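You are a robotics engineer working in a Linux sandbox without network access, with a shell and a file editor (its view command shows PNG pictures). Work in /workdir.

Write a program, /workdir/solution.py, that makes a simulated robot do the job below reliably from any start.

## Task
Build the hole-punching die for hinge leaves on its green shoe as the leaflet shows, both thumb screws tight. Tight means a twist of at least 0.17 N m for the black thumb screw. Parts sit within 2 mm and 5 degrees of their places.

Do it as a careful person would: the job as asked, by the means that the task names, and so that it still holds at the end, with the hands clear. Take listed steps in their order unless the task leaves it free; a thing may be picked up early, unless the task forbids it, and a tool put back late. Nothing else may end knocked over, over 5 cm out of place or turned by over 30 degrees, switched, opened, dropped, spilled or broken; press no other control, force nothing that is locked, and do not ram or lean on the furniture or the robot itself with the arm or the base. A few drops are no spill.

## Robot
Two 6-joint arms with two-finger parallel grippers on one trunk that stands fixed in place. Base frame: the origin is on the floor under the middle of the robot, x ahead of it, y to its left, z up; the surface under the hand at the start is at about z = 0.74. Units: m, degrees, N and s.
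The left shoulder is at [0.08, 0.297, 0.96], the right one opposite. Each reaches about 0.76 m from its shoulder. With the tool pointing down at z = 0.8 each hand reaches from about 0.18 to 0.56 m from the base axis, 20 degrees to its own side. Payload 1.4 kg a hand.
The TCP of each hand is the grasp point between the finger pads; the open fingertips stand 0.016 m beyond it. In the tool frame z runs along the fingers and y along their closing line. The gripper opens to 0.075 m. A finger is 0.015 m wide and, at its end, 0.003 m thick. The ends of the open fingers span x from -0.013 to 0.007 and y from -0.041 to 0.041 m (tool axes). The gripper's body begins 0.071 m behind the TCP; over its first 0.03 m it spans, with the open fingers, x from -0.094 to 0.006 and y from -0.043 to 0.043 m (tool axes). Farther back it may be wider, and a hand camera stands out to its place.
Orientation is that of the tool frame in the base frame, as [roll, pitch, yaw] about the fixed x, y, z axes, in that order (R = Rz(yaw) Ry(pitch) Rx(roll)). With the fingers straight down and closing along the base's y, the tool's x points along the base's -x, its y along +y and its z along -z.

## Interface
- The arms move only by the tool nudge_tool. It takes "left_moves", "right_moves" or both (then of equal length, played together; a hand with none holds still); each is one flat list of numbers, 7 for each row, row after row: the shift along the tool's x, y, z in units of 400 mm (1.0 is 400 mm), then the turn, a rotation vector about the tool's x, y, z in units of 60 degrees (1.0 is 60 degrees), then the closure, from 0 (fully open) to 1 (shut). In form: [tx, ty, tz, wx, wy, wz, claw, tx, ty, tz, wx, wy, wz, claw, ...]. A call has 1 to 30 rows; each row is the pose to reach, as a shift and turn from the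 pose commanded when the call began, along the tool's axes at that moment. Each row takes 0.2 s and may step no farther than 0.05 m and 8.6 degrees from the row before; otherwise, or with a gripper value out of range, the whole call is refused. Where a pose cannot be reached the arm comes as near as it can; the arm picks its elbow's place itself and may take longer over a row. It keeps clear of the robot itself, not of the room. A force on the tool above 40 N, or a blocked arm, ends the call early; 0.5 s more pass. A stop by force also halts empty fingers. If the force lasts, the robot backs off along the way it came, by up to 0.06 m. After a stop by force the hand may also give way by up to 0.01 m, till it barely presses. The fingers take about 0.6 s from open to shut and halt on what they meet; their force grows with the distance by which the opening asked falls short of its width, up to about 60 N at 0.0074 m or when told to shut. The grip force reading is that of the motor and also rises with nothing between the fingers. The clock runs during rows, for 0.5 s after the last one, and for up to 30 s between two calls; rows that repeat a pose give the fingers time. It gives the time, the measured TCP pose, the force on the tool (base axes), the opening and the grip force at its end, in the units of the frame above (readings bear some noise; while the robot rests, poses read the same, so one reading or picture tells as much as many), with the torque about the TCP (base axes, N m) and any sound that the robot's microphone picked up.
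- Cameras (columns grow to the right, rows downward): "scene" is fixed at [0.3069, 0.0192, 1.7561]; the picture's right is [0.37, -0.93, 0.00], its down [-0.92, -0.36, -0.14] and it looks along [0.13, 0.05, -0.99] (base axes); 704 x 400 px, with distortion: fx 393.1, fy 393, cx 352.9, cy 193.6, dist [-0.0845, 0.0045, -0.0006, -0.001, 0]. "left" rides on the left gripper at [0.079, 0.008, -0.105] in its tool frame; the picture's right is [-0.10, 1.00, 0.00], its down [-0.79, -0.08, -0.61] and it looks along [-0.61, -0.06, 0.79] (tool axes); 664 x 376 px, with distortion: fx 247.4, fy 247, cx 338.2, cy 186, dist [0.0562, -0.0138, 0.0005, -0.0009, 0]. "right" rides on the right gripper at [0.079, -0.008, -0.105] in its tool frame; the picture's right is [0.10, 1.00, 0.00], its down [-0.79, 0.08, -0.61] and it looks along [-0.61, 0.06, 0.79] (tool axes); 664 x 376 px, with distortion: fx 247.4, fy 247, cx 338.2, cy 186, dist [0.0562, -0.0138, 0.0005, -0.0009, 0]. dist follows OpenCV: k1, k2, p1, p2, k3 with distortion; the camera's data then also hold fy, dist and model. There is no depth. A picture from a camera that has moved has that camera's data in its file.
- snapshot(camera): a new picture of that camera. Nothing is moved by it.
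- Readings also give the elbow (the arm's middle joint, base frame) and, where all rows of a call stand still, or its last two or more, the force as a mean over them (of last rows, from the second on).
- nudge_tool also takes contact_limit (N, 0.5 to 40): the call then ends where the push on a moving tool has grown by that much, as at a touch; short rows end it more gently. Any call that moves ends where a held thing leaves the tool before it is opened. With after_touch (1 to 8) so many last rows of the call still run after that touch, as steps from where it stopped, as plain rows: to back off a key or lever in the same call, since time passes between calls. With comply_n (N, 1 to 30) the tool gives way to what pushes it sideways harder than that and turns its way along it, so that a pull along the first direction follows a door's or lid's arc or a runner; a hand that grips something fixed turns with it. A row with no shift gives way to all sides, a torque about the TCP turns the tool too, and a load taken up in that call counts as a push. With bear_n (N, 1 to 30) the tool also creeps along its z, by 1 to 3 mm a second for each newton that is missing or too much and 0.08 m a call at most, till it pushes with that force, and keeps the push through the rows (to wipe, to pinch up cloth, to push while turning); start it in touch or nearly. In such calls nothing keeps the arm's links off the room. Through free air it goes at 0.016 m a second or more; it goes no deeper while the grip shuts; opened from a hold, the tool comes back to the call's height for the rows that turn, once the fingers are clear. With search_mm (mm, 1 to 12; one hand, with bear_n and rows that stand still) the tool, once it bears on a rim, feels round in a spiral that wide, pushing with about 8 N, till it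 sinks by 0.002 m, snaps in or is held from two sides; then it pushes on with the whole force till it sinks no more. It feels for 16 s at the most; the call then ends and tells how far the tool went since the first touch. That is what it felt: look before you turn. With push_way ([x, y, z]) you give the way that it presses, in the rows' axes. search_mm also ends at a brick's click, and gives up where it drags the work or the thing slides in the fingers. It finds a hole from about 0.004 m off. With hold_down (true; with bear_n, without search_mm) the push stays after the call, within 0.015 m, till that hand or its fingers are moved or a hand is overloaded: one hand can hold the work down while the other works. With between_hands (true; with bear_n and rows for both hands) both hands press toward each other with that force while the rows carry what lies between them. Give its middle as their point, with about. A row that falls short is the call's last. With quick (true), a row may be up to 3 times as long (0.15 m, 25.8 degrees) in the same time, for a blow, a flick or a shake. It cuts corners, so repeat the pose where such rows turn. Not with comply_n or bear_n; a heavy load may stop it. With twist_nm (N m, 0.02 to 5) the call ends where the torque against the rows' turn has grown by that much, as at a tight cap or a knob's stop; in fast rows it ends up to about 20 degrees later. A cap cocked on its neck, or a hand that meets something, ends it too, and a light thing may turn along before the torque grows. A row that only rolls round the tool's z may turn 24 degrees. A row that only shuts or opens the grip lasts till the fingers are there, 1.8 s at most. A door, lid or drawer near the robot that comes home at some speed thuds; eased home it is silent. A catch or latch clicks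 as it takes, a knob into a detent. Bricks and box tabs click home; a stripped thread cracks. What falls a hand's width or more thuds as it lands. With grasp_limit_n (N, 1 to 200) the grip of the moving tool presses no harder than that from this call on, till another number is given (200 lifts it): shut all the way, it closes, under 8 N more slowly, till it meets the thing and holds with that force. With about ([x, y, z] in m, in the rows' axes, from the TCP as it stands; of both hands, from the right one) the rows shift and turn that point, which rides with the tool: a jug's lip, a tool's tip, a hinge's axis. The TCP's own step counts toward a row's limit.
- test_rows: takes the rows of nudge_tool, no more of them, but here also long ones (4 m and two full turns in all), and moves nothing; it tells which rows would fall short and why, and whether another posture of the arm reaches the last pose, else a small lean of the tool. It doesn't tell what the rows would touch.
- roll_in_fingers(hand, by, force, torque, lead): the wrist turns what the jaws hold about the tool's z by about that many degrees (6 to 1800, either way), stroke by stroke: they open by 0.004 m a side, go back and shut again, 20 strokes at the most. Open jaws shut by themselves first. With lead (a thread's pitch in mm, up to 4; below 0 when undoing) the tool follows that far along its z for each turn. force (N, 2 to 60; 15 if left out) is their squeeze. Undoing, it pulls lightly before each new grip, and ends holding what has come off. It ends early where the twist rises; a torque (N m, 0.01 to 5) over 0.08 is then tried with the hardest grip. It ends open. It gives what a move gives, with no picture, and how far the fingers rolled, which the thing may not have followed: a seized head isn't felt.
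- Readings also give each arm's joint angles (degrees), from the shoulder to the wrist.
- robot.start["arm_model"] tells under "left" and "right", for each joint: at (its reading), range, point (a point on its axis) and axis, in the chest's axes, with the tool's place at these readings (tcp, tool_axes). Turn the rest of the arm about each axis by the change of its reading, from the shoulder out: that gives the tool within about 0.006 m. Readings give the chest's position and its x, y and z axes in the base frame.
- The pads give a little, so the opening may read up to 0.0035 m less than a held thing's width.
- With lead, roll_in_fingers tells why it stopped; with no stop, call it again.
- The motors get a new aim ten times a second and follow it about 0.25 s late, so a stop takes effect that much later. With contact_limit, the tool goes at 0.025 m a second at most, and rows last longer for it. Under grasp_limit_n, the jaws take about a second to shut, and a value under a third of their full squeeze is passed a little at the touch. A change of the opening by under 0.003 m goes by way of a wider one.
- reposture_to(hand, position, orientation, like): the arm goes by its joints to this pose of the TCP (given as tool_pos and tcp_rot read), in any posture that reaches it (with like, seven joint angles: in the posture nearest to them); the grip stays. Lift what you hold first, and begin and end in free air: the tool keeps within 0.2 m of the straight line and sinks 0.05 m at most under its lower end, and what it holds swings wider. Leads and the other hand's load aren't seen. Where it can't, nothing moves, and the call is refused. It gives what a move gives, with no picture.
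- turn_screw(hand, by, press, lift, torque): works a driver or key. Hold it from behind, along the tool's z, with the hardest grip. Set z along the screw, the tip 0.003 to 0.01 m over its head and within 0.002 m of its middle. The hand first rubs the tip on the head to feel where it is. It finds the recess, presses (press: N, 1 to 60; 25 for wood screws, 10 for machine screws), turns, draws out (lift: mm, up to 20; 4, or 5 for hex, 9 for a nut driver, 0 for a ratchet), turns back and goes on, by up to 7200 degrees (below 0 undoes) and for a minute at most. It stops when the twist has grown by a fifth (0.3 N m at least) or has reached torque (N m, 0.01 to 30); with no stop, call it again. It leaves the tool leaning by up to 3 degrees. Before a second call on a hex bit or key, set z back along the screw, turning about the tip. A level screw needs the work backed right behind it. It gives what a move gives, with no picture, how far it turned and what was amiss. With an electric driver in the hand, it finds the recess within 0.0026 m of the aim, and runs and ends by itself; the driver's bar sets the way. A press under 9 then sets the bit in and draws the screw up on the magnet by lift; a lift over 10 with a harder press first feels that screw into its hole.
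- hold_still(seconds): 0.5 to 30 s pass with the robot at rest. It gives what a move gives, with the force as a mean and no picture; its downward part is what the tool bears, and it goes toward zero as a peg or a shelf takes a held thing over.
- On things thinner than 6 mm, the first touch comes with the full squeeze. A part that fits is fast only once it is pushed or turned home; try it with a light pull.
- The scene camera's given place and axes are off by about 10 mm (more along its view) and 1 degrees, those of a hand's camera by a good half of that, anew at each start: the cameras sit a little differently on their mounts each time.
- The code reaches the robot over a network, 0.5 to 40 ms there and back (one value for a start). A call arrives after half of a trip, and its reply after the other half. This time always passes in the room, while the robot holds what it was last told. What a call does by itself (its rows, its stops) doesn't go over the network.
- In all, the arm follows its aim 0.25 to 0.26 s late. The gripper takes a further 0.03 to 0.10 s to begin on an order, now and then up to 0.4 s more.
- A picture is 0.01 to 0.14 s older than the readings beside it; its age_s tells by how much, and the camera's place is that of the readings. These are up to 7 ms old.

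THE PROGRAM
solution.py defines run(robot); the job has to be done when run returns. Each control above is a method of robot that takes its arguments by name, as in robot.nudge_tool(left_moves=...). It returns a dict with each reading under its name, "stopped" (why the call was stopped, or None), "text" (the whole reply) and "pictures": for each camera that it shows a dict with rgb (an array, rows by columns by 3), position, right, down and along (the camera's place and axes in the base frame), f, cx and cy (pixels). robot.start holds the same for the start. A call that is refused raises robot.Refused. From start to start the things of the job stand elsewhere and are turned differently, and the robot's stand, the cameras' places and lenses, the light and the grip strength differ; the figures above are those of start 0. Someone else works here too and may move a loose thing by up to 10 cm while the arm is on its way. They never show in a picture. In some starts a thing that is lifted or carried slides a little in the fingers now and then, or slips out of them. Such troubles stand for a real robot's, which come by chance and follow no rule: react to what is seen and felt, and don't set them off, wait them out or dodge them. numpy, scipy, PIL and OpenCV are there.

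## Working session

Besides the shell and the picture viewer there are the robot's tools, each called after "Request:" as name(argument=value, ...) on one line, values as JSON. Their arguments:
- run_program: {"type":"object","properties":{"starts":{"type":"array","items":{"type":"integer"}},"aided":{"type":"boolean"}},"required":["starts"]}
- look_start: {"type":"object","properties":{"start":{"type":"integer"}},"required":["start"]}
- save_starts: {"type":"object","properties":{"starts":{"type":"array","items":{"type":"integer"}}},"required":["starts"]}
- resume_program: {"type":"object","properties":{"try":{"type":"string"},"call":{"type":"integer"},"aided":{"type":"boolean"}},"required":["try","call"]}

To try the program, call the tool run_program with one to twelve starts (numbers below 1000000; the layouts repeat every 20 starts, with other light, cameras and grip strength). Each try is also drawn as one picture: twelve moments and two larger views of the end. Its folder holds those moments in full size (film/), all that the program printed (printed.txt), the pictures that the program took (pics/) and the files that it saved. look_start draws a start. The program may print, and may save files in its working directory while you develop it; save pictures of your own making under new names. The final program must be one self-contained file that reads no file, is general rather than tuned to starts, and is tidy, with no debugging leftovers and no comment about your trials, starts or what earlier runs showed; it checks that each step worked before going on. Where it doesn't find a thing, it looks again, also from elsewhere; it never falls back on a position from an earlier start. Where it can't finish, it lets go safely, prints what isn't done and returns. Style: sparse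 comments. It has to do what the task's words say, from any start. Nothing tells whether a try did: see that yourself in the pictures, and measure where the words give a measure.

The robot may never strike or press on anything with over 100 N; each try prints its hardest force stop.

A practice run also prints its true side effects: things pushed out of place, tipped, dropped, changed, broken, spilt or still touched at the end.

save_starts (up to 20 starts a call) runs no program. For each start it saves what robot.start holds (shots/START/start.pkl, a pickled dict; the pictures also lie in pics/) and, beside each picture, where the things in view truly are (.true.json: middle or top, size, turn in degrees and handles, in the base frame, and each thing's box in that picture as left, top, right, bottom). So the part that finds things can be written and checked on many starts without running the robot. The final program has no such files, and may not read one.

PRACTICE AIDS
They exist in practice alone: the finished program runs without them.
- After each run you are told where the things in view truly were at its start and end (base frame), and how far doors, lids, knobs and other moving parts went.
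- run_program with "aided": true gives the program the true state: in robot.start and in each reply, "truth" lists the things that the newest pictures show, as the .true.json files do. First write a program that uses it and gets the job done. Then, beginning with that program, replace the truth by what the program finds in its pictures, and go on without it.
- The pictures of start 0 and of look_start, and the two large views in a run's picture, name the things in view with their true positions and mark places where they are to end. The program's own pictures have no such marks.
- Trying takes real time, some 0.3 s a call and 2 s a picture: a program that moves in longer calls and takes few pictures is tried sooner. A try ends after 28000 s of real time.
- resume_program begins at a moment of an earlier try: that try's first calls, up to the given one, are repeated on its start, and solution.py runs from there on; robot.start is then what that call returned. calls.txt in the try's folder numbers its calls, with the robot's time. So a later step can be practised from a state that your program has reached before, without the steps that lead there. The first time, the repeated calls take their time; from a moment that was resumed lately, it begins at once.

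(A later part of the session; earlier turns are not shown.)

```bash
cd /workdir; cat src/b_see.py
```

```text
# ---------------------------------------------------------------- pictures

class View:
    """A picture of a hand camera, with the state of its arm."""

    def __init__(self, picture, arm):
        self.rgb, self.arm, self.state = picture['rgb'], arm, arm.state
        self.focal = np.array([picture['f'], picture['fy']])
        self.centre = np.array([picture['cx'], picture['cy']])
        self.dist = np.array(picture['dist'], float)
        self.size = np.array(self.rgb.shape[1::-1])
        self.cache, self.shares = {}, {}
        self.locate()

    def locate(self):
        self.p, self.R, self.A = self.arm.camera(self.state)
        self.fingers = self.arm.solids(self.state, False)
        p, R, _ = self.arm.tool(self.state)
        self.gripper_row = self.project(p + R @ [.008, 0, -.062])[1]

    def project(self, X):
        return self.pixel((X - self.p) @ self.R)

    def pixel(self, C):
        z = np.maximum(C[..., 2], 1e-3)
        x, y = C[..., 0] / z, C[..., 1] / z
        r = np.minimum(x * x + y * y, 3)
        k1, k2, p1, p2, k3 = self.dist.tolist()
        (fx, fy), (cx, cy) = self.focal.tolist(), self.centre.tolist()
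        return np.stack([(x * k + 2 * p1 * x * y + p2 * (r + 2 * x * x)) * fx + cx,
                         (y * k + p1 * (r + 2 * y * y) + 2 * p2 * x * y) * fy + cy], -1)

    def rays(self, uv):
        K = np.array([[self.focal[0], 0, self.centre[0]], [0, self.focal[1], self.centre[1]], [0, 0, 1]])
        xy = cv2.undistortPoints(np.array(uv, float).reshape(-1, 1, 2), K, self.dist).reshape(-1, 2)
        return np.c_[xy, np.ones(len(xy))] @ self.R.T

    def on_plane(self, uv, z):
        rays = self.rays(uv)
        return self.p + rays * ((z - self.p[2]) / np.minimum(rays[:, 2], -1e-3))[:, None]

    def inside(self, uv):
        u, v = uv[..., 0], uv[..., 1]
        behind_gripper = (v > self.gripper_row) & (abs(u - self.centre[0]) < 270)
        return (u > 4) & (v > 4) & (u < self.size[0] - 5) & (v < self.size[1] - 5) & ~behind_gripper

    @property
    def image(self):
        """Brightness and two colour differences, on a scale on which shade and light count alike."""
        if 'image' not in self.cache:
            log = cv2.LUT(self.rgb, (np.log(np.arange(256) + 24.) * 100).astype(np.float32))
            self.cache['image'] = cv2.transform(log, np.array([[.3, .4, .3], [.9, -.9, 0], [.4, .4, -.8]]))
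        return self.cache['image']

    def edge_field(self, blur):
        """The direction of the edges (as a doubled angle), with their strength levelled."""
        if blur not in self.cache:
            smooth = cv2.GaussianBlur(self.image, (0, 0), .8)
            gx, gy = (cv2.Sobel(smooth, -1, *d, scale=1 / 8) for d in ((1, 0), (0, 1)))
            xx, yy, xy = (cv2.transform(a * b, np.ones((1, 3))) for a, b in ((gx, gx), (gy, gy), (gx, gy)))
            level = np.sqrt(xx + yy + 1e-6) * (np.sqrt(xx + yy) + 5)
            self.cache[blur] = cv2.GaussianBlur(cv2.merge([(xx - yy) / level, 2 * xy / level]), (0, 0), blur)
        return self.cache[blur]

    def agreement(self, uv, normal, blur):
        """How well the picture bears out edges at uv (any leading shape) with these normals."""
        field = sample(self.edge_field(blur), uv)
        nx, ny = normal[..., 0], normal[..., 1]
        return field[..., 0] * (nx * nx - ny * ny) + field[..., 1] * 2 * nx * ny

    def nearest_edge(self, uv, normal, radius, darker):
        """Offset along the normal and strength of the likeliest edge; darker tells which side must be darker."""
        k = np.arange(-2 * radius - 2, 2 * radius + 3) * .5
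        line = uv[:, None] + normal[:, None] * k[:, None]
        along = (normal[:, ::-1] * [.8, -.8])[:, None]
        profile = sample(self.image, line) / 2 + (sample(self.image, line + along) + sample(self.image, line - along)) / 4
        slope, k = profile[:, 2:] - profile[:, :-2], k[2:-2]
        g = np.where(darker[:, None] * slope[..., 0] <= 0, norm(slope, axis=2), 0)
        peaks = (g[:, 1:-1] >= g[:, :-2]) & (g[:, 1:-1] > g[:, 2:])
        score = np.sqrt(g[:, 1:-1]) * peaks * np.exp(-(k / radius) ** 2)
        i, j = np.arange(len(uv)), score.argmax(1)
        a, b, c = g[i, j], g[i, j + 1], g[i, j + 2]
        return k[j] + .25 * np.clip((a - c) / np.minimum(a - 2 * b + c, -1e-6), -1, 1), b * (score[i, j] > 0)


def sample(image, uv):
    flat = uv.astype(np.float32).reshape(-1, 2)
    rows = np.pad(flat, ((0, 256 - len(flat) % 256), (0, 0))).reshape(-1, 256, 2)
    values = cv2.remap(image, rows, None, cv2.INTER_LINEAR, borderMode=cv2.BORDER_REPLICATE)
    return values.reshape(rows.size // 2, -1)[:len(flat)].reshape(*uv.shape[:-1], values.size * 2 // rows.size)


class Outline:
    """The edges of one body that a view should show, and how they shift with a twist of the body."""

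    def __init__(self, view, body, pose, lines, is_hole):
        self.view, self.body = view, body
        self.origin, R, A = pose
        self.A = A - lever(self.origin - view.p) @ view.A
        self.X, self.step = lines[:, :3] @ R.T + self.origin, lines[:, 3:] @ R.T
        self.outward = cross(self.step, R[:, 2]) * is_hole[:, None]
        self.keep(view.inside(view.project(self.X)) & ((self.X - view.p) @ view.R[:, 2] > .02))

    def keep(self, chosen):
        self.X, self.step, self.outward = self.X[chosen], self.step[chosen], self.outward[chosen]

    def prepare(self):
        view, X = self.view, self.X
        self.uv = view.project(X)
        slope = np.stack([view.project(X + e * 1e-5) - self.uv for e in EYE], -1) / 1e-5
        along = np.einsum('nij,nj->ni', slope, self.step)
        self.weight = np.minimum(norm(along, axis=1) / 3, 1)
        self.normal = unit(along)[:, ::-1] * [-1, 1]
        self.darker = -np.sign(np.einsum('ni,nij,nj->n', self.normal, slope, self.outward))
        self.shift = np.concatenate([slope, cross((X - self.origin)[:, None], slope)], -1)
        self.J = np.einsum('ni,nij->nj', self.normal, self.shift)

    def moved(self, twist):
        return self.view.project((self.X - self.origin) @ rot(twist[3:]).T + self.origin + twist[:3])

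    def match(self, twist, radius):
        """Normal equations for the twist from the edges near the moved outline; sets the share that fits."""
        offset, strength = self.view.nearest_edge(self.moved(twist), self.normal, radius, self.darker)
        trust = strength ** 2 / (strength ** 2 + 7 ** 2)
        self.fit = np.average(trust * np.exp(-(offset / .9) ** 2), weights=self.weight)
        w = self.weight * trust / (1 + (offset / (.25 * radius)) ** 2) / (.25 * radius) ** 2
        return (self.J.T * w) @ self.J, self.J.T @ (w * (offset + self.J @ twist))


def root_of(covariance):
    values, vectors = np.linalg.eigh(covariance)
    return vectors * np.sqrt(values.clip(0))


def rough_twists(outlines, S, random):
    """Searches the uncertain directions for the twists that lay the outlines on the pictures' edges."""
    root = root_of(S)
    shift = np.concatenate([o.shift @ root[6 * i:6 * i + 6] for i, o in enumerate(outlines)])
    uv, normal, weight = (np.concatenate([getattr(o, name) for o in outlines]) for name in ('uv', 'normal', 'weight'))
    source = np.concatenate([np.full(len(o.X), id(o.view)) for o in outlines])
    thin = max(1, len(uv) // 220)
    shift, uv, normal, weight, source = (x[::thin] for x in (shift, uv, normal, weight, source))
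    flat = shift.reshape(-1, len(S))
    values, vectors = np.linalg.eigh(flat.T @ flat / len(uv))
    wide = values > .8 ** 2
    if not wide.any():
        return np.zeros(len(S))
    pixels, basis = np.sqrt(values[wide]), vectors[:, wide]
    modes = (flat @ basis).T.astype(np.float32)
    best = np.zeros((1, len(pixels)))
    widest = float(pixels.max())
    stages = [(np.inf, 3, int(np.clip(8 * widest ** 2, 100, 2500)))] if widest > 2.5 else []
    stages += [(6, 3, 400)] * (widest > 6) + [(3, 3, 300)] * (widest > 6) + [(2, 1.2, 250), (1, 1.2, 150)]
    for spread, blur, count in stages:
        steps = random.normal(size=(count, len(pixels))) * np.minimum(1.2, spread / pixels)
        trials = np.vstack([best, best[random.integers(len(best), size=count)] + steps])
        at = uv + (trials.astype(np.float32) @ modes).reshape(len(trials), -1, 2)
        score = -.25 * (trials ** 2).sum(1)
        for view in dict.fromkeys(o.view for o in outlines):
            k = source == id(view)
            score += view.agreement(at[:, k], normal[k], blur) @ weight[k] * thin if k.any() else 0
        best = trials[np.argsort(-score)[:12 if spread > 3 else 4]]
    return root @ basis @ best[0]


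# ---------------------------------------------------------------- estimate

class Body:
    """A thing with its pose: in the room, or in the tool frame of the arm that holds it."""

    def __init__(self, world, kind, p, R, covariance):
        self.world, self.kind, self.shape = world, kind, SHAPES[kind]
        self.p, self.R = np.array(p, float), R
        self.holder = None
        self.seat = None
        self.tight = False
        self.slot = world.add_states(covariance)

    def pose(self):
        A = np.zeros((6, len(self.world.P)))
        if self.holder is None:
            A[:, self.slot] = np.eye(6)
            return self.p, self.R, A
        p, R, tool = self.holder.tool()
        A[:, self.slot] = twice(R)
        return p + R @ self.p, R @ self.R, A + lever(R @ self.p) @ tool

    def point(self, x=0., y=0., z=0.):
        p, R, _ = self.pose()
        return p + R @ [x, y, z]

    def correct(self, change):
        self.p, self.R = self.p + change[self.slot][:3], rot(change[self.slot][3:]) @ self.R

    def loosen(self, shift, turn):
        """Adds uncertainty, in mm and degrees: in the room's axes, or in the tool's and about the pads."""
        A = lever(self.p - PADS) if self.holder else np.eye(6)
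        self.world.P[self.slot, self.slot] += A @ spread_of(shift, turn) @ A.T

    def tie(self, base, point, shift, turn):
        """Takes in that the body sits square on a point of another, within so many mm and degrees."""
        (p, R, A), (bp, bR, bA) = self.pose(), base.pose()
        error = np.r_[bp + bR @ point - p, swing(R[:, 2], bR[:, 2]) if self.shape.round else rotvec(bR @ R.T)]
        self.world.observe(A - lever(p - bp) @ bA, error, np.sqrt(np.diag(spread_of(shift, turn))))

    def rest_at(self, height, angle):
        """Takes in that the middle of a round body lies at this height, and that its axis leans by this angle."""
        p, R, A = self.pose()
        r, axis = R @ self.shape.centre, R[:, 2]
        error = np.r_[height - (p + r)[2], swing(axis, yawed(bearing(axis)) @ turned(1, angle)[:, 2])]
        fixed = EYE[:2] if angle % 180 == 0 else unit(cross(UP, axis))[None]
        self.world.observe(np.vstack([lever(r)[2] @ A, fixed @ A[3:]]), np.r_[error[0], fixed @ error[1:]],
                           [.3 * MM] + [.3 * DEG] * len(fixed))

    def centre_in_hand(self):
        """Takes in that the closing fingers have squared the body between them."""
        self.loosen([.5, 3, .4], [8, 1, 8])
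        axes = self.R.T[2:] if self.shape.round else self.R.T[1:]
        r = axes.T @ axes @ (PADS - self.p)
        A = np.zeros((len(axes) + 1, len(self.world.P)))
        A[0, self.slot], A[1:, self.slot] = lever(r)[1], np.c_[0 * axes, cross(axes, EYE[1])]
        self.world.observe(A, -np.r_[(self.p + r)[1], axes[:, 1]], [.15 * MM] + [.3 * DEG] * len(axes))

    def pass_to(self, holder):
        p, R, A = self.pose()
        if holder is not None:
            tp, tR, tool = holder.tool()
            p, R, A = tR.T @ (p - tp), tR.T @ R, twice(tR.T) @ (A - lever(p - tp) @ tool)
        self.p, self.R, self.holder = p, R, holder
        self.world.redefine(self.slot, A)


def spread_of(shift, turn):
    return np.diag(np.r_[np.ones(3) * shift * MM, np.ones(3) * turn * DEG] ** 2)


class World:
    def __init__(self):
        self.P = np.zeros((0, 0))
        self.arms, self.bodies, self.doubts = [], [], []
        self.random = np.random.default_rng(0)

    def add_states(self, covariance):
        slot = slice(len(self.P), len(self.P) + len(covariance))
        self.P = np.pad(self.P, (0, len(covariance)))
        self.P[slot, slot] = covariance
        return slot

    def add(self, kind, p, R, shift, turn):
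        self.bodies.append(Body(self, kind, p, R, spread_of(shift, turn)))
        return self.bodies[-1]

    def doubt(self, body):
        """Forgets a body; it takes more to believe in one at this place again."""
        self.bodies.remove(body)
        self.doubts.append((body.kind, body.p))

    def doubted(self, kind, p):
        return sum(k == kind and norm(p - q) < .012 for k, q in self.doubts)

    def all(self, kind):
        return [b for b in self.bodies if b.kind == kind]

    def lying(self, but=None):
        """The bodies that no hand holds."""
        return [b for b in self.bodies if not b.holder and b is not but]

    def redefine(self, slot, A):
        self.P[slot] = A @ self.P
        self.P[:, slot] = self.P @ A.T

    def correct(self, change):
        for thing in self.arms + self.bodies:
            thing.correct(change)

    def observe(self, A, error, sigma):
        """Takes in that A times the change of the state is error, give or take sigma."""
        PA = self.P @ A.T
        gain = PA @ np.linalg.inv(A @ PA + np.diag(np.ones(len(A)) * np.square(sigma)))
        self.correct(gain @ error)
        self.P -= gain @ PA.T
        self.P = (self.P + self.P.T) / 2

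    def outlines(self, view, bodies):
        view.locate()
        poses = {b: b.pose() for b in self.bodies}
        found = []
        for body in bodies:
            p, R, _ = poses[body]
            if norm(p - view.p) < (.45 if body.shape.round else .7):
                found.append(Outline(view, body, poses[body], *body.shape.edges((view.p - p) @ R)))
        found = [o for o in found if len(o.X) >= 8]
        if not found:
            return []
        X = np.vstack([o.X for o in found])
        owner = np.concatenate([np.full(len(o.X), id(o.body)) for o in found])
        seen = np.ones(len(X), bool)
        for body, (p, R, _) in poses.items():
            near = seen & (norm(cross(unit(X - view.p), p + R @ body.shape.centre - view.p), axis=1) < body.shape.reach + MM)
            for chosen, margin in ((near & (owner == id(body)), -.2 * MM), (near & (owner != id(body)), .6 * MM * body.shape.round - .1 * MM)):
                for solid in body.shape.solids if chosen.any() else ():
                    seen[chosen] &= ~solid.hides((view.p - p) @ R, (X[chosen] - p) @ R, margin)
        for arm in self.arms:
            for solid, p, R in arm.solids(view.state if arm is view.arm else None, arm is not view.arm):
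                seen &= ~solid.hides((view.p - p) @ R, (X - p) @ R, MM)
        for o in found:
            o.keep(seen[owner == id(o.body)])
        found = [o for o in found if len(o.X) >= 8]
        for o in found:
            o.prepare()
        return [o for o in found if o.weight.sum() > 4]

    def align(self, outlines):
        """The twists that fit the outlines to their picture, with what the filter needs to take them in."""
        A = np.vstack([o.A for o in outlines])
        PA = self.P @ A.T
        S = A @ PA
        blocks = [slice(6 * i, 6 * i + 6) for i in range(len(outlines))]
        for o, k in zip(outlines, blocks):
            S[k, k] += spread_of(.6 * norm(o.origin - o.view.p), .03)
        own = np.array([np.sqrt(np.trace(o.shift.mean(0) @ S[k, k] @ o.shift.mean(0).T)) for o, k in zip(outlines, blocks)])
        twists = rough_twists(outlines, S, self.random) if own.max() > 1.5 else np.zeros(len(S))
        for radius in (4, 3, 2, 2) if own.max() > 1.5 else (3, 2, 2):
            H, b = np.zeros_like(S), np.zeros(len(S))
            for o, k in zip(outlines, blocks):
                Hk, bk = o.match(twists[k], radius)
                if radius > 2 or o.fit > .2:
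                    H[k, k], b[k] = Hk, bk
            M = np.linalg.inv(np.eye(len(S)) + H @ S)
            twists = S @ M @ b
        for o, k in zip(outlines, blocks):
            o.twist = twists[k]
        return PA @ M @ b, PA @ M @ H @ PA.T

    def fit(self, views, bodies):
        """Corrects the estimate by some pictures. Each then tells for these bodies the share of their edges that it shows."""
        for last in (False, False, True):
            outlines = [o for view in views for o in self.outlines(view, bodies)]
            if not outlines:
                return
            change, learnt = self.align(outlines)
            self.correct(change)
            if last or max(abs(o.shift @ o.twist).max() for o in outlines) < 6:
                break
        self.P -= (learnt + learnt.T) / 2
        for o in outlines:
            o.view.locate()
            o.view.shares[o.body] = o.fit
            o.view.outlines = [x for x in getattr(o.view, 'outlines', []) if x.body is not o.body] + [o]  # DEV
```

```bash
cd /workdir; cat src/c_arm.py
```

```text
# ---------------------------------------------------------------- arms

OFFSET, SAG, PLAY, GAIN, DRIFT, BASE, MOUNT = (slice(6 * i, 6 * i + 6) for i in range(7))
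DRIFT_SIGMA = np.array([.05, .05, .07, .1, .1, .1])
STIFFNESS = np.array([80, 80, 80, 10, 10, 10.]) * DEG
HAND_SOLIDS = [Solid(corners((-94, 8), (-48, 48), (-69, -150))), Solid(corners((66, 100), (-26, 26), (-95, -126))),
               Solid(corners((8, 70), (-16, 16), (-103, -121)))]
FULL_OPENING = .075
GRIP = 45
# A joint trails its command by friction, friction under load, an offset and sag under load.
LEAD = np.array([[.42, 0, 0, 0], [.9, .06, -.1, 0], [.7, .04, -.2, 0], [.8, 0, -.1, 0], [.7, 0, 0, 0], [.62, 0, 0, 0]])
LEAD_SIGMA = np.array([[.1, 0, .05, 0], [.3, .04, .2, .04], [.2, .05, .2, .05], [.2, .1, .2, .2], [.15, .1, .1, .2], [.15, .1, .1, .2]])
LEAD_SCATTER = np.array([.06, .25, .2, .15, .15, .15])
LATERAL = np.array([1, 0, 0, 0, 1, 1], bool)


class Trouble(Exception):
    pass


class State:
    """What the motors of one arm read."""

    def __init__(self, q, lag, opening, force):
        self.q, self.lag, self.opening, self.force = q, lag, opening, force


class Arm:
    def __init__(self, robot, world, name):
        self.robot, self.world, self.name = robot, world, name
        self.side = 1 if name == 'left' else -1
        self.errors = np.zeros(42)
        self.errors[SAG] = [.05, .03, .03, .4, .4, .3]
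        self.errors[PLAY] = [.14, .04, .02, .04, .1, .08]
        sigma = np.r_[[1, 1, 1.3, 1.8, 1.5, 1.5], [.02, .06, .15, .3, .3, .2], [.03, .03, .03, .04, .04, .04],
                      [.006] * 6, DRIFT_SIGMA, [.003] * 3, [.003] * 3, [.004] * 3, [.007] * 3]
        self.slot = world.add_states(np.diag(sigma ** 2))
        world.arms.append(self)
        along = unit(np.array([-.6094, -.0597 * self.side, .7906]))
        down = unit(cross(along, np.array([-.0975 * self.side, .9952, 0])))
        self.mount = np.array([.079, .0076 * self.side, -.1045]), np.c_[cross(down, along), down, along]
        self.lead = LEAD.copy()
        self.lead_covariance = [np.diag(sigma ** 2) for sigma in LEAD_SIGMA]
        self.adrift = True
        self.held = None
        self.claw = 0.
        self.state = None
        self.read(robot.start)
        self.command = self.state.q.copy()

    # What is known about the pose

    def read(self, reply, force=np.zeros(3)):
        q = np.delete(reply[self.name + '_joint angles'], 2)
        p, R, points, axes = forward(self.side, q)
        read_R = Rotation.from_euler('xyz', reply[self.name + '_tcp_rot'], degrees=True).as_matrix()
        weight = 1 / np.array([1e-4] * 3 + [1e-3] * 3)
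        J = jacobian(p, points, axes) * weight[:, None]
        miss = np.r_[reply[self.name + '_tool_pos'] - p, rotvec(read_R @ R.T)] * weight
        q = q + np.linalg.solve(J.T @ J + np.eye(6) / .04 ** 2, J.T @ miss)
        lag = np.zeros(6) if self.state is None else self.lag_at(q)
        if self.state is not None:
            self.wander(q - self.state.q)
        self.state = State(q, lag, reply[self.name + '_grip_width'], force + self.weight())
        self.twist = reply[self.name + '_torque'][2]
        self.felt = np.array(reply.get(self.name + '_mean force', reply[self.name + '_wrist_force']))  # DEV

    def weight(self):
        return -9.8 * UP * (self.held.shape.mass if self.held else 0)

    def lag_at(self, q, state=None):
        """Where each joint stands in its backlash, from -1 to 1, once it has gone to q."""
        state = state or self.state
        return np.clip(state.lag + (q - state.q) / np.maximum(self.errors[PLAY], .03), -1, 1)

    def wander(self, step):
        """Lets the part of the joint errors that follows no rule change with the way gone."""
        if abs(step).max() < .01:
            return
        kept = np.exp(-norm(step) / 25 - .02)
        k = slice(self.slot.start + DRIFT.start, self.slot.start + DRIFT.stop)
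        P = self.world.P
        P[k] *= kept
        P[:, k] *= kept
        P[k, k] += np.diag(DRIFT_SIGMA ** 2 * (1 - kept ** 2))
        self.errors[DRIFT] *= kept

    def correct(self, change):
        self.errors += change[self.slot]

    def error_terms(self, state):
        p, R, points, axes = forward(self.side, state.q)
        torque = gravity_torque(R, points, axes) + (cross(p - points, state.force) * axes).sum(1)
        return np.array([np.ones(6), torque, -state.lag, state.q - [0, 60, 80, 20, 90, 0], np.ones(6)])

    def joint_errors(self, terms):
        return (self.errors[:DRIFT.stop].reshape(5, 6) * terms).sum(0)

    def base(self):
        R = rot(self.errors[BASE][3:])
        return self.errors[BASE][:3] + self.shoulder - R @ self.shoulder, R

    @property
    def shoulder(self):
        return np.array([.06, .3 * self.side, .96])

    def tool(self, state=None):
        """True pose of the tool, and its twist for a change of the filter's state."""
        state = state or self.state
        if not hasattr(state, 'terms'):
            state.terms = self.error_terms(state)
        p, R, points, axes = forward(self.side, state.q + self.joint_errors(state.terms))
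        A = np.zeros((6, len(self.world.P)))
        own = A[:, self.slot]
        own[:, :DRIFT.stop] = np.tile(jacobian(p, points, axes), 5) * state.terms.ravel()
        own[:, BASE] = lever(p - self.shoulder)
        shift, turn = self.base()
        return turn @ p + shift, turn @ R, A

    def camera_in_tool(self):
        return self.mount[0] + self.errors[MOUNT][:3], rot(self.errors[MOUNT][3:]) @ self.mount[1]

    def camera(self, state=None):
        p, R, A = self.tool(state)
        cp, cR = self.camera_in_tool()
        A = lever(R @ cp) @ A
        A[:, self.slot][:, MOUNT] = twice(R)
        return p + R @ cp, R @ cR, A

    def solids(self, state=None, whole=True):
        state = state or self.state
        p, R, _ = self.tool(state)
        fingers = [(solid, p + R[:, 1] * sign * state.opening / 2, R) for sign in (1, -1) for solid in FINGER_SOLIDS[sign]]
        return fingers + [(solid, p, R) for solid in HAND_SOLIDS if whole]

    def joints_for(self, p, R, before=None):
        """The readings at which the tool truly has this pose."""
        shift, turn = self.base()
        true = inverse(self.side, turn.T @ (p - shift), turn.T @ R)
        if np.isnan(true).any():
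            raise Trouble('a pose is out of reach')
        before = before or self.state
        terms = self.error_terms(State(true - self.errors[OFFSET], before.lag, 0, self.weight()))
        free = true - self.joint_errors(terms)
        lag = np.where(abs(free - before.q) > .03, np.sign(free - before.q), before.lag)
        return State(free + self.errors[PLAY] * (lag - before.lag), lag, before.opening, self.weight())

    def look(self):
        return View(self.robot.snapshot(camera=self.name)['pictures'][self.name], self)

    def calibrate_mount(self, views):
        """Finds how the camera sits on the hand from the fingers' outline in the mean of some pictures."""
        view = views[-1]
        mean = View({'rgb': np.mean([v.rgb for v in views], 0).astype(np.uint8), 'f': view.focal[0], 'fy': view.focal[1],
                     'cx': view.centre[0], 'cy': view.centre[1], 'dist': view.dist}, self)
        mean.state = view.state
        lines = []
        for sign in (1, -1):
            V = (FINGER_OUTLINE + [0, view.state.opening / MM / 2, 0]) * [1, sign, 1]
            lines += [segment(V[i], V[i + 1], 2.5) for i in (0, 1, 2, 4, 5, 6)]
        lines = np.vstack(lines) * MM
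        for _ in range(3):
            mean.locate()
            outline = Outline(mean, None, self.tool(view.state), lines, np.zeros(len(lines), bool))
            outline.prepare()
            change, learnt = self.world.align([outline])
            self.world.correct(change)
        self.world.P -= (learnt + learnt.T) / 2

    # Motion

    def send(self, commands, force=np.zeros(3), claws=None, **options):
        """Plays joint commands as rows, cut into steps that the tool accepts."""
        rows, before = [], self.command
        last = forward(self.side, before)[:2]
        for q, claw in zip(commands, claws or [self.claw] * len(commands)):
            p, R = forward(self.side, q)[:2]
            count = int(max(norm(p - last[0]) / .045, norm(rotvec(last[1].T @ R)) / DEG / 7.8)) + 1
            rows += [(before + (q - before) * (k + 1) / count, claw) for k in range(count)]
            before, last, self.claw = q, (p, R), claw
        for i in range(0, len(rows), 30):
            p0, R0 = forward(self.side, self.command)[:2]
            moves = []
            for q, claw in rows[i:i + 30]:
                p, R = forward(self.side, q)[:2]
                moves += [*(R0.T @ (p - p0) / .4), *(rotvec(R0.T @ R) / DEG / 60), claw]
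            reply = self.robot.nudge_tool(**{self.name + '_moves': [float(x) for x in moves]}, **options)
            self.command = q
            self.read(reply, force)
            if reply['stopped'] or 'out of reach' in reply['text']:
                self.command, self.adrift = self.rest(self.state.q), True
                raise Trouble(reply['stopped'] or 'the arm fell short')
        return reply

    def reposture(self, q):
        """Goes to joint readings by an absolute order, after which the commanded pose is known again."""
        p, R = forward(self.side, q)[:2]
        orientation = Rotation.from_matrix(R).as_euler('xyz', degrees=True)
        self.read(self.robot.reposture_to(hand=self.name, position=p.tolist(), orientation=orientation.tolist(),
                                          like=np.insert(q, 2, 0).tolist()))
        self.command, self.adrift = q, False

    def allows(self, path):
        """Whether the robot's own body leaves room for these joint readings."""
        p0, R0 = forward(self.side, self.command)[:2]
        poses = [forward(self.side, q)[:2] for q in path]
        moves = [float(x) for p, R in poses for x in (*(R0.T @ (p - p0) / .4), *(rotvec(R0.T @ R) / DEG / 60), self.claw)]
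        try:
            text = self.robot.test_rows(**{self.name + '_moves': moves})['text']
        except self.robot.Refused:
            return True
        return "robot's body" not in text

    def give(self, q, force):
        """By how much the joints yield to a force on the tool."""
        p, _, points, axes = forward(self.side, q)
        return (cross(p - points, force) * axes).sum(1) / STIFFNESS

    def lead_terms(self, q, way):
        _, R, points, axes = forward(self.side, q)
        torque = gravity_torque(R, points, axes)
        return np.c_[way, way * abs(torque), np.ones(6), torque]

    def rest(self, q, way=np.zeros(6)):
        """The command under which the joints come to q, going this way against their friction."""
        return q + (self.lead_terms(q, way) * self.lead).sum(1) - self.give(q, self.weight())

    def learn_lead(self, command, way, distance):
        q = self.state.q
        terms, miss = self.lead_terms(q, way), command - self.rest(q, way)
        dev('lead', self.name, q, way, distance, command + self.give(q, self.weight()) - q, terms, miss)  # DEV
        for j in np.flatnonzero((distance > 1) & (abs(miss) < 1.5)):
            spread = self.lead_covariance[j] @ terms[j]
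            gain = spread / (terms[j] @ spread + LEAD_SCATTER[j] ** 2)
            self.lead[j] += gain * miss[j]
            self.lead_covariance[j] -= np.outer(gain, spread)

    def leading(self, path, push=0.):
        """Commands that take the joints through a path of readings while the tool pushes down."""
        commands, way, distance, before = [], np.zeros(6), np.zeros(6), self.state.q
        for q in path:
            moving = abs(q - before) > .03
            distance = np.where(moving, abs(q - before) + distance * (np.sign(q - before) == way), distance)
            way, before = np.where(moving, np.sign(q - before), way), np.where(moving, q, before)
            commands.append(self.rest(q, way) - self.give(q, push * UP))
        return commands, way, distance

    def follow(self, path, hold=3, trim=0.):
        """Goes through joint readings and eases the motors there. Returns by how much the joints fell short."""
        commands, way, distance = self.leading(path)
        commands = [c + trim for c in commands]
        self.send(commands + commands[-1:] * hold + [self.rest(path[-1])])
        if hold >= 2:
            self.learn_lead(commands[-1], way, distance)
        return path[-1] - self.state.q

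    def line(self, *legs, state=None):
        """Joint readings along straight legs, each given by the true pose at its end and the length of its steps."""
        state = state or self.state
        p0, R0, _ = self.tool(state)
        path = []
        for p, R, step in legs:
            w = rotvec(R0.T @ R)
            count = int(max(norm(p - p0) / step, norm(w) / DEG / 6)) + 1
            for t in (np.arange(count) + 1) / count:
                state = self.joints_for(p0 + (p - p0) * t, R0 @ rot(w * t), state)
                path.append(state.q)
            p0, R0 = p, R
        return path

    def approach(self, p, R):
        """Joint readings that come down on a pose, each joint from the same side every time, so that its friction repeats."""
        q = self.joints_for(p, R).q
        tip, _, points, axes = forward(self.side, q)
        J = jacobian(tip, points, axes)[:3]
        step = np.array([.5, 1.1, 1.1, 0, 0, 1])
        step[3:5] = np.linalg.lstsq(J[:2, 3:5], -J[:2] @ step, rcond=.2)[0]
        step[3:5] = np.copysign(abs(step[3:5]).clip(1, 3), step[3:5])
        step[~LATERAL] *= np.clip(.011 / max(-J[2] @ step, MM), 1, 2)
        start = State(q - step, -np.sign(step), 0, self.weight())
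        q = self.joints_for(p, R, start).q
        descent = [q - step * np.where(LATERAL, max(1 - 1.6 * t, 0), 1 - t) for t in (0, 0, .25, .5, .75, 1)]
        return self.line((p + 9 * MM * UP, R, .012)) + descent

    def bear(self, path, push=0.):
        """Goes through joint readings toward something, and stays against it."""
        commands = self.leading(path, push)[0]
        self.send(commands + commands[-1:] * 2, push * UP)

    def press(self, more):
        """Pushes down harder by so many N."""
        change = -self.give(self.state.q, more * UP)
        self.send([self.command + change * t for t in (.35, .7, 1, 1, 1)], self.state.force - self.weight() + more * UP)

    def ease(self):
        self.send([(self.command + self.rest(self.state.q)) / 2] + [self.rest(self.state.q)] * 2)

    def spans(self, body):
        return -4 * MM < self.state.opening - width_of(body.shape) < 2 * MM

    def set_opening(self, opening):
        self.claw = float(np.clip(1 - opening / FULL_OPENING, 0, 1))

    def grip(self, opening, force=GRIP):
        self.set_opening(opening)
        self.send([self.command] * 2, grasp_limit_n=force)
```

```bash
cd /workdir; cat src/d_find.py
```

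```text
# ---------------------------------------------------------------- finding things

# The two colour differences of each kind, and how far they stray.
COLOURS = {'shoe': (-33, 6, 12), 'rack': (8, 19, 12), 'tray': (8, 19, 12), 'leaflet': (-4, 0, 12), 'bush': (13, 50, 20),
           'spring': (62, 32, 25), 'top plate': (-30, -52, 20), 'die plate': (-7, -8, 8), 'punch plate': (-4, 0, 9),
           'screw': (-6, -7, 9), 'punch': (-4, 0, 15), 'dowel': (0, 6, 20), 'pillar': (0, 6, 20)}
FIXTURES = {'shoe': SHOE_TOP, 'rack': SHOE_TOP, 'tray': .758, 'leaflet': TABLE}
SPOTS = {'shoe': corners((-25, 25), (-60, 60), (0,)), 'rack': corners((-40, 25), (-60, 50), (0,)),
         'tray': corners((-100, 0, 100), (-85, 85), (-12,)), 'leaflet': corners((5,), (-30, 0, 30), (9.4,))}
RACK_DEPTH = .014


def holes_for(shape):
    """Where the foot of a part stands in each hole of the rack that takes it."""
    return [np.array([x * MM, y * MM, -RACK_DEPTH]) for x, y, r in RACK_HOLES if 0 < r * MM - shape.shaft < 1.1 * MM and shape.height > .03]


def colour_match(kind, pixels):
    red, yellow, spread = COLOURS[kind]
    bright = pixels[..., 0] > 490 if kind == 'leaflet' else 1
    return bright * np.exp(-((pixels[..., 1] - red) ** 2 + (pixels[..., 2] - yellow) ** 2) / (2 * spread ** 2))


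def colour_spots(kind):
    shape = SHAPES[kind]
    if kind in SPOTS:
        return SPOTS[kind] * MM
    if shape.round:
        return np.outer([.3, .55, .8], UP) * shape.height
    return corners((-.3, .3), (-.35, 0, .35), (1,)) * [shape.width, shape.length, shape.height]


class Search:
    """Looks for things in several views at once, leaving out what the known things explain."""

    def __init__(self, world, views, middle=(.5, 0), half=(.32, .6)):
        self.world, self.views = world, views
        self.middle, self.half = np.array(middle[:2]), np.array(half)
        self.refresh()

    def refresh(self):
        self.fields, self.masks = {}, {}
        placed = self.world.lying()
        self.relief = Relief([b for b in placed if not b.shape.round])
        for view in self.views:
            mask = view.inside(np.indices(view.size[::-1])[::-1].transpose(1, 2, 0)).astype(np.uint8)
            known = [(s, *b.pose()[:2]) for b in placed if b.kind not in FIXTURES for s in b.shape.solids]
            for solid, p, R in view.fingers + known:
                C = (solid.points @ R.T + p - view.p) @ view.R
                if C[:, 2].min() > .01:
                    hull = cv2.convexHull(view.pixel(C).round().astype(np.int32))
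                    cv2.fillConvexPoly(mask, hull, 0)
                    cv2.polylines(mask, [hull], True, 0, 3)
            for body in placed:
                if body.kind in FIXTURES:
                    lines = body.shape.lines
                    ends = (lines[:, None, :3] + lines[:, None, 3:] * [[-.5], [.5]]) @ body.R.T + body.p
                    ends = ends[((ends - view.p) @ view.R[:, 2] > .03).all(1)]
                    cv2.polylines(mask, list(view.project(ends).round().astype(np.int32)), False, 0, 2)
            self.masks[view] = mask.astype(np.float32)

    def field(self, view, blur):
        if (view, blur) not in self.fields:
            mask = self.masks[view][..., None]
            edges = cv2.GaussianBlur(view.edge_field(.6) * mask, (0, 0), blur) * np.hypot(blur, 1)
            self.fields[view, blur] = np.dstack([edges, mask])
        return self.fields[view, blur]

    def worth(self, view, P, size):
        """How much a view tells about things of this size at P."""
        C = (P - view.p) @ view.R
        distance = norm(C, axis=-1)
        near = (abs(view.pixel(C) - view.centre) < view.size / 2 + (250 * size / distance)[..., None]).all(-1)
        return np.minimum((.25 + size) / distance, 1.3) ** 2 * (near & (C[..., 2] > .03) & (distance < .56 + size))

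    def colour(self, kind, P, R):
        spots = P[:, None] + colour_spots(kind) @ R.transpose(0, 2, 1)
        total, weight = np.zeros(len(P)), np.full(len(P), .1)
        for view in self.views:
            w = self.worth(view, P, SHAPES[kind].reach)
            k = np.flatnonzero(w)
            uv = view.project(spots[k])
            seen = sample(self.masks[view], uv)[..., 0] * w[k, None]
            total[k] += (seen * colour_match(kind, sample(view.image, uv))).mean(1)
            weight[k] += seen.mean(1)
        return total / weight

    def edges(self, kind, P, R, blur):
        """How well the views bear out the outline at each of these poses."""
        shape = SHAPES[kind]
        total, weight = np.zeros(len(P)), np.full(len(P), min(.7, .15 * len(self.views)))
        floor = np.minimum(self.relief.height(P), P[:, 2] + RACK_DEPTH + 3 * MM) if shape.round else None
        for view in self.views:
            w = self.worth(view, P, shape.reach)
            k = np.flatnonzero(w)
            if not len(k):
                continue
            lines, shown, spin = shape.sketch(apply(R[k].transpose(0, 2, 1), view.p - P[k]))
            to_camera = (view.R.T @ R[k] @ yawed(spin / DEG)).transpose(0, 2, 1).astype(np.float32)
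            C = lines[..., :3] @ to_camera + ((P[k] - view.p) @ view.R).astype(np.float32)[:, None]
            step = lines[..., 3:] @ to_camera
            if shape.round:
                shown = lines[..., 2] * R[k, 2, 2, None] > (floor[k] - P[k, 2] - 2 * MM)[:, None] - 9 * (R[k, 2, 2, None] < .95)
            tx, ty = (step[..., i] - C[..., i] / C[..., 2] * step[..., 2] for i in (0, 1))
            length = np.hypot(tx, ty) + 1e-9
            field = sample(self.field(view, blur), view.pixel(C))
            seen = field[..., 2] * shown * (C[..., 2] > .02) * length
            scale = w[k] / ((length * shown).sum(1) + 1e-9)
            total[k] += scale * (seen * (field[..., 0] * (ty * ty - tx * tx) - field[..., 1] * 2 * tx * ty) / length ** 2).sum(1)
            weight[k] += scale * seen.sum(1)
        return total / weight

    def score(self, kind, P, R, blur):
        return self.edges(kind, P, R, blur) * (.4 + .6 * np.minimum(1.5 * self.colour(kind, P, R), 1))

    def grid(self, step):
        x, y = (np.arange(m - h, m + h, step) for m, h in zip(self.middle, self.half))
        P = np.stack(np.broadcast_arrays(x[:, None], y, 0), -1).reshape(-1, 3)
        P[:, 2] = self.relief.height(P)
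        return P

    def cluttered(self, step, count, heights):
        """The places on the table and the flat things over which most unexplained edges show."""
        P = self.grid(step)
        for leaflet in self.world.all('leaflet'):
            P = P[leaflet.shape.solids[0].distance((P - leaflet.p) @ leaflet.R) > 4 * MM]
        total, weight = np.zeros(len(P)), np.full(len(P), .2)
        for view in self.views:
            mask = self.masks[view]
            clutter = cv2.GaussianBlur(norm(view.edge_field(.6), axis=2) * mask, (0, 0), 4)
            w = self.worth(view, P, .02)
            k = np.flatnonzero(w)
            found = sample(np.dstack([np.sqrt(clutter), mask]), view.project(P[k, None] + np.outer(heights, UP)))
            total[k] += w[k] * found.prod(2).mean(1)
            weight[k] += w[k] * found[..., 1].mean(1)
        return P[np.argsort(-total / weight)[:count]]

    def climb(self, kind, P, R, shift, turn, blurs):
        """Improves poses by trial, shifting them and turning them about their middles."""
        random, centre, count = self.world.random, SHAPES[kind].centre, 40
        for i, blur in enumerate(blurs):
            noise = random.normal(size=(len(P), count, 6)) * .7 ** i * (random.random((len(P), count, 6)) < .6)
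            noise[:, 0] = 0
            turns = Rotation.from_rotvec((noise[..., 3:] * turn * DEG).reshape(-1, 3)).as_matrix()
            Rs = R.repeat(count, 0) @ turns
            Ps = ((P + R @ centre)[:, None] + noise[..., :3] * shift * MM).reshape(-1, 3) - Rs @ centre
            scores = self.edges(kind, Ps, Rs, blur).reshape(-1, count)
            best = scores.argmax(1) + count * np.arange(len(P))
            P, R = Ps[best], Rs[best]
        return P, R

    def best(self, kind, P, R, shift, turn, blurs, count, likeness=.2):
        """The few best poses, after improving those that stand out among the given ones."""
        if len(P):
            colour = self.colour(kind, P, R)
            P, R = P[colour > likeness], R[colour > likeness]
        if not len(P):
            return []
        scores = np.concatenate([self.score(kind, P[i:i + 4000], R[i:i + 4000], blurs[0]) for i in range(0, len(P), 4000)])
        middles, chosen = P + R @ SHAPES[kind].centre, []
        while len(chosen) < count and scores.max() > .03:
            chosen.append(scores.argmax())
            scores[norm(middles - middles[chosen[-1]], axis=1) < .014] = 0
        if not chosen:
            return []
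        P, R = self.climb(kind, P[chosen], R[chosen], shift, turn, blurs)
        return sorted(zip(self.score(kind, P, R, 1), [kind] * len(P), P, R), key=lambda found: -found[0])

    def fixture(self, kind, yaws):
        P, R = self.grid(10 * MM) * [1, 1, 0] + FIXTURES[kind] * UP, yawed(np.mean(yaws))
        P = P[self.relief.height(P[:, None] + colour_spots(kind) @ R.T).max(1) < TABLE + MM]
        P = P[self.colour(kind, P, np.tile(R, (len(P), 1, 1))) > (.3 if len(yaws) > 1 else 0)]
        P, R = P.repeat(len(yaws), 0), np.tile(yawed(yaws), (len(P), 1, 1))
        return self.best(kind, P, R, [5, 8, 0], [0, 0, 2], (4, 4, 4, 2, 2, 2, 1, 1), 8, .05)

    def resting(self, kind, places, turns):
        """Poses with each of the turns and the middle over each of the places."""
        return (places[:, None] + SHAPES[kind].resting(turns)).reshape(-1, 3), np.tile(turns, (len(places), 1, 1))

    def plate(self, kind, everywhere):
        places = self.grid(8 * MM)
        places[:, 2] = self.relief.height(places, .04)
        places = places[places[:, 2] < .8]
        if not everywhere:
            places = places[abs(places[:, 2] - FIXTURES['tray']) < 2 * MM]
        places = places[self.colour(kind, *self.resting(kind, places, EYE[None])) > .1]
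        turns = yawed(np.arange(0, 180, 7.5) if everywhere else np.arange(-15, 16, 5))
        free = everywhere * np.array([4, 7])
        return self.best(kind, *self.resting(kind, places, turns), [4, 4, 4 * everywhere], [*free, 3],
                         (4, 4, 4, 2, 2, 2, 2, 1, 1, 1), 8)

    def standing(self, kind, places):
        return self.best(kind, *self.resting(kind, places, EYE[None]), [1.5, 1.5, .5], [3, 3, 0], (2, 2, 1, 1, 1), 12)

    def in_rack(self, kind):
        P = np.array([rack.point(*hole) for rack in self.world.all('rack') for hole in holes_for(SHAPES[kind])])
        P = P[(abs(P[:, :2] - self.middle) < self.half).all(1)]
        return self.best(kind, P, np.tile(EYE, (len(P), 1, 1)), [.7, .7, 0], [2, 2, 0], (2, 1, 1), 9)

    def fallen(self, kind, places):
        shape = SHAPES[kind]
        turns = yawed(np.arange(0, 180 if shape.even else 360, 15)) @ turned(1, shape.lying)
        turns = turns if shape.even else np.vstack([turns, turned(1, [180])])
        return self.best(kind, *self.resting(kind, places, turns), [2.5, 2.5, 2], [7, 7, 0], (3, 3, 2, 2, 2, 1, 1, 1), 12)

    def adopt(self, found, wanted, least):
        """Takes the best finds into the world while their kind is wanted and nothing else explains them."""
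        for score, kind, p, R in sorted(found, key=lambda f: -f[0]):
            if score > least and kind in wanted and self.is_free(kind, p, R):
                score = self.score(kind, p[None], R[None], 1)[0]
                if score > least + .06 * self.world.doubted(kind, p):
                    self.world.add(kind, p, R, 2, 2 if SHAPES[kind].round else 1).score = score
                    wanted.remove(kind)
                    self.refresh()

    def is_free(self, kind, p, R):
        middle = p + R @ SHAPES[kind].centre
        return all(solid.distance((middle - b.pose()[0]) @ b.pose()[1]) > 4 * MM
                   for b in self.world.bodies if b.kind not in FIXTURES for solid in b.shape.solids)

    def parts(self, wanted):
        """Finds what it can of the wanted kinds, and strikes those from the list."""
        for everywhere in (False, True):
            for kind in [k for k in wanted if not SHAPES[k].round and (everywhere or k != 'top plate')]:
                self.adopt(self.plate(kind, everywhere), wanted, .4)
        self.adopt([f for k in {'pillar', 'dowel'} & set(wanted) for f in self.in_rack(k)], wanted, .12)
        for least in (.42, .2):
            places = self.cluttered(3 * MM, 9000, (.008, .018, .036))
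            self.adopt([f for k in sorted(set(wanted)) if SHAPES[k].round for f in self.standing(k, places)], wanted, least)
            if wanted and (least < .4 or len(wanted) > 9):
                continue
            places = self.cluttered(5 * MM, 800, (.006,))
            self.adopt([f for k in sorted(set(wanted)) if SHAPES[k].round for f in self.fallen(k, places)], wanted, least + .05)
```

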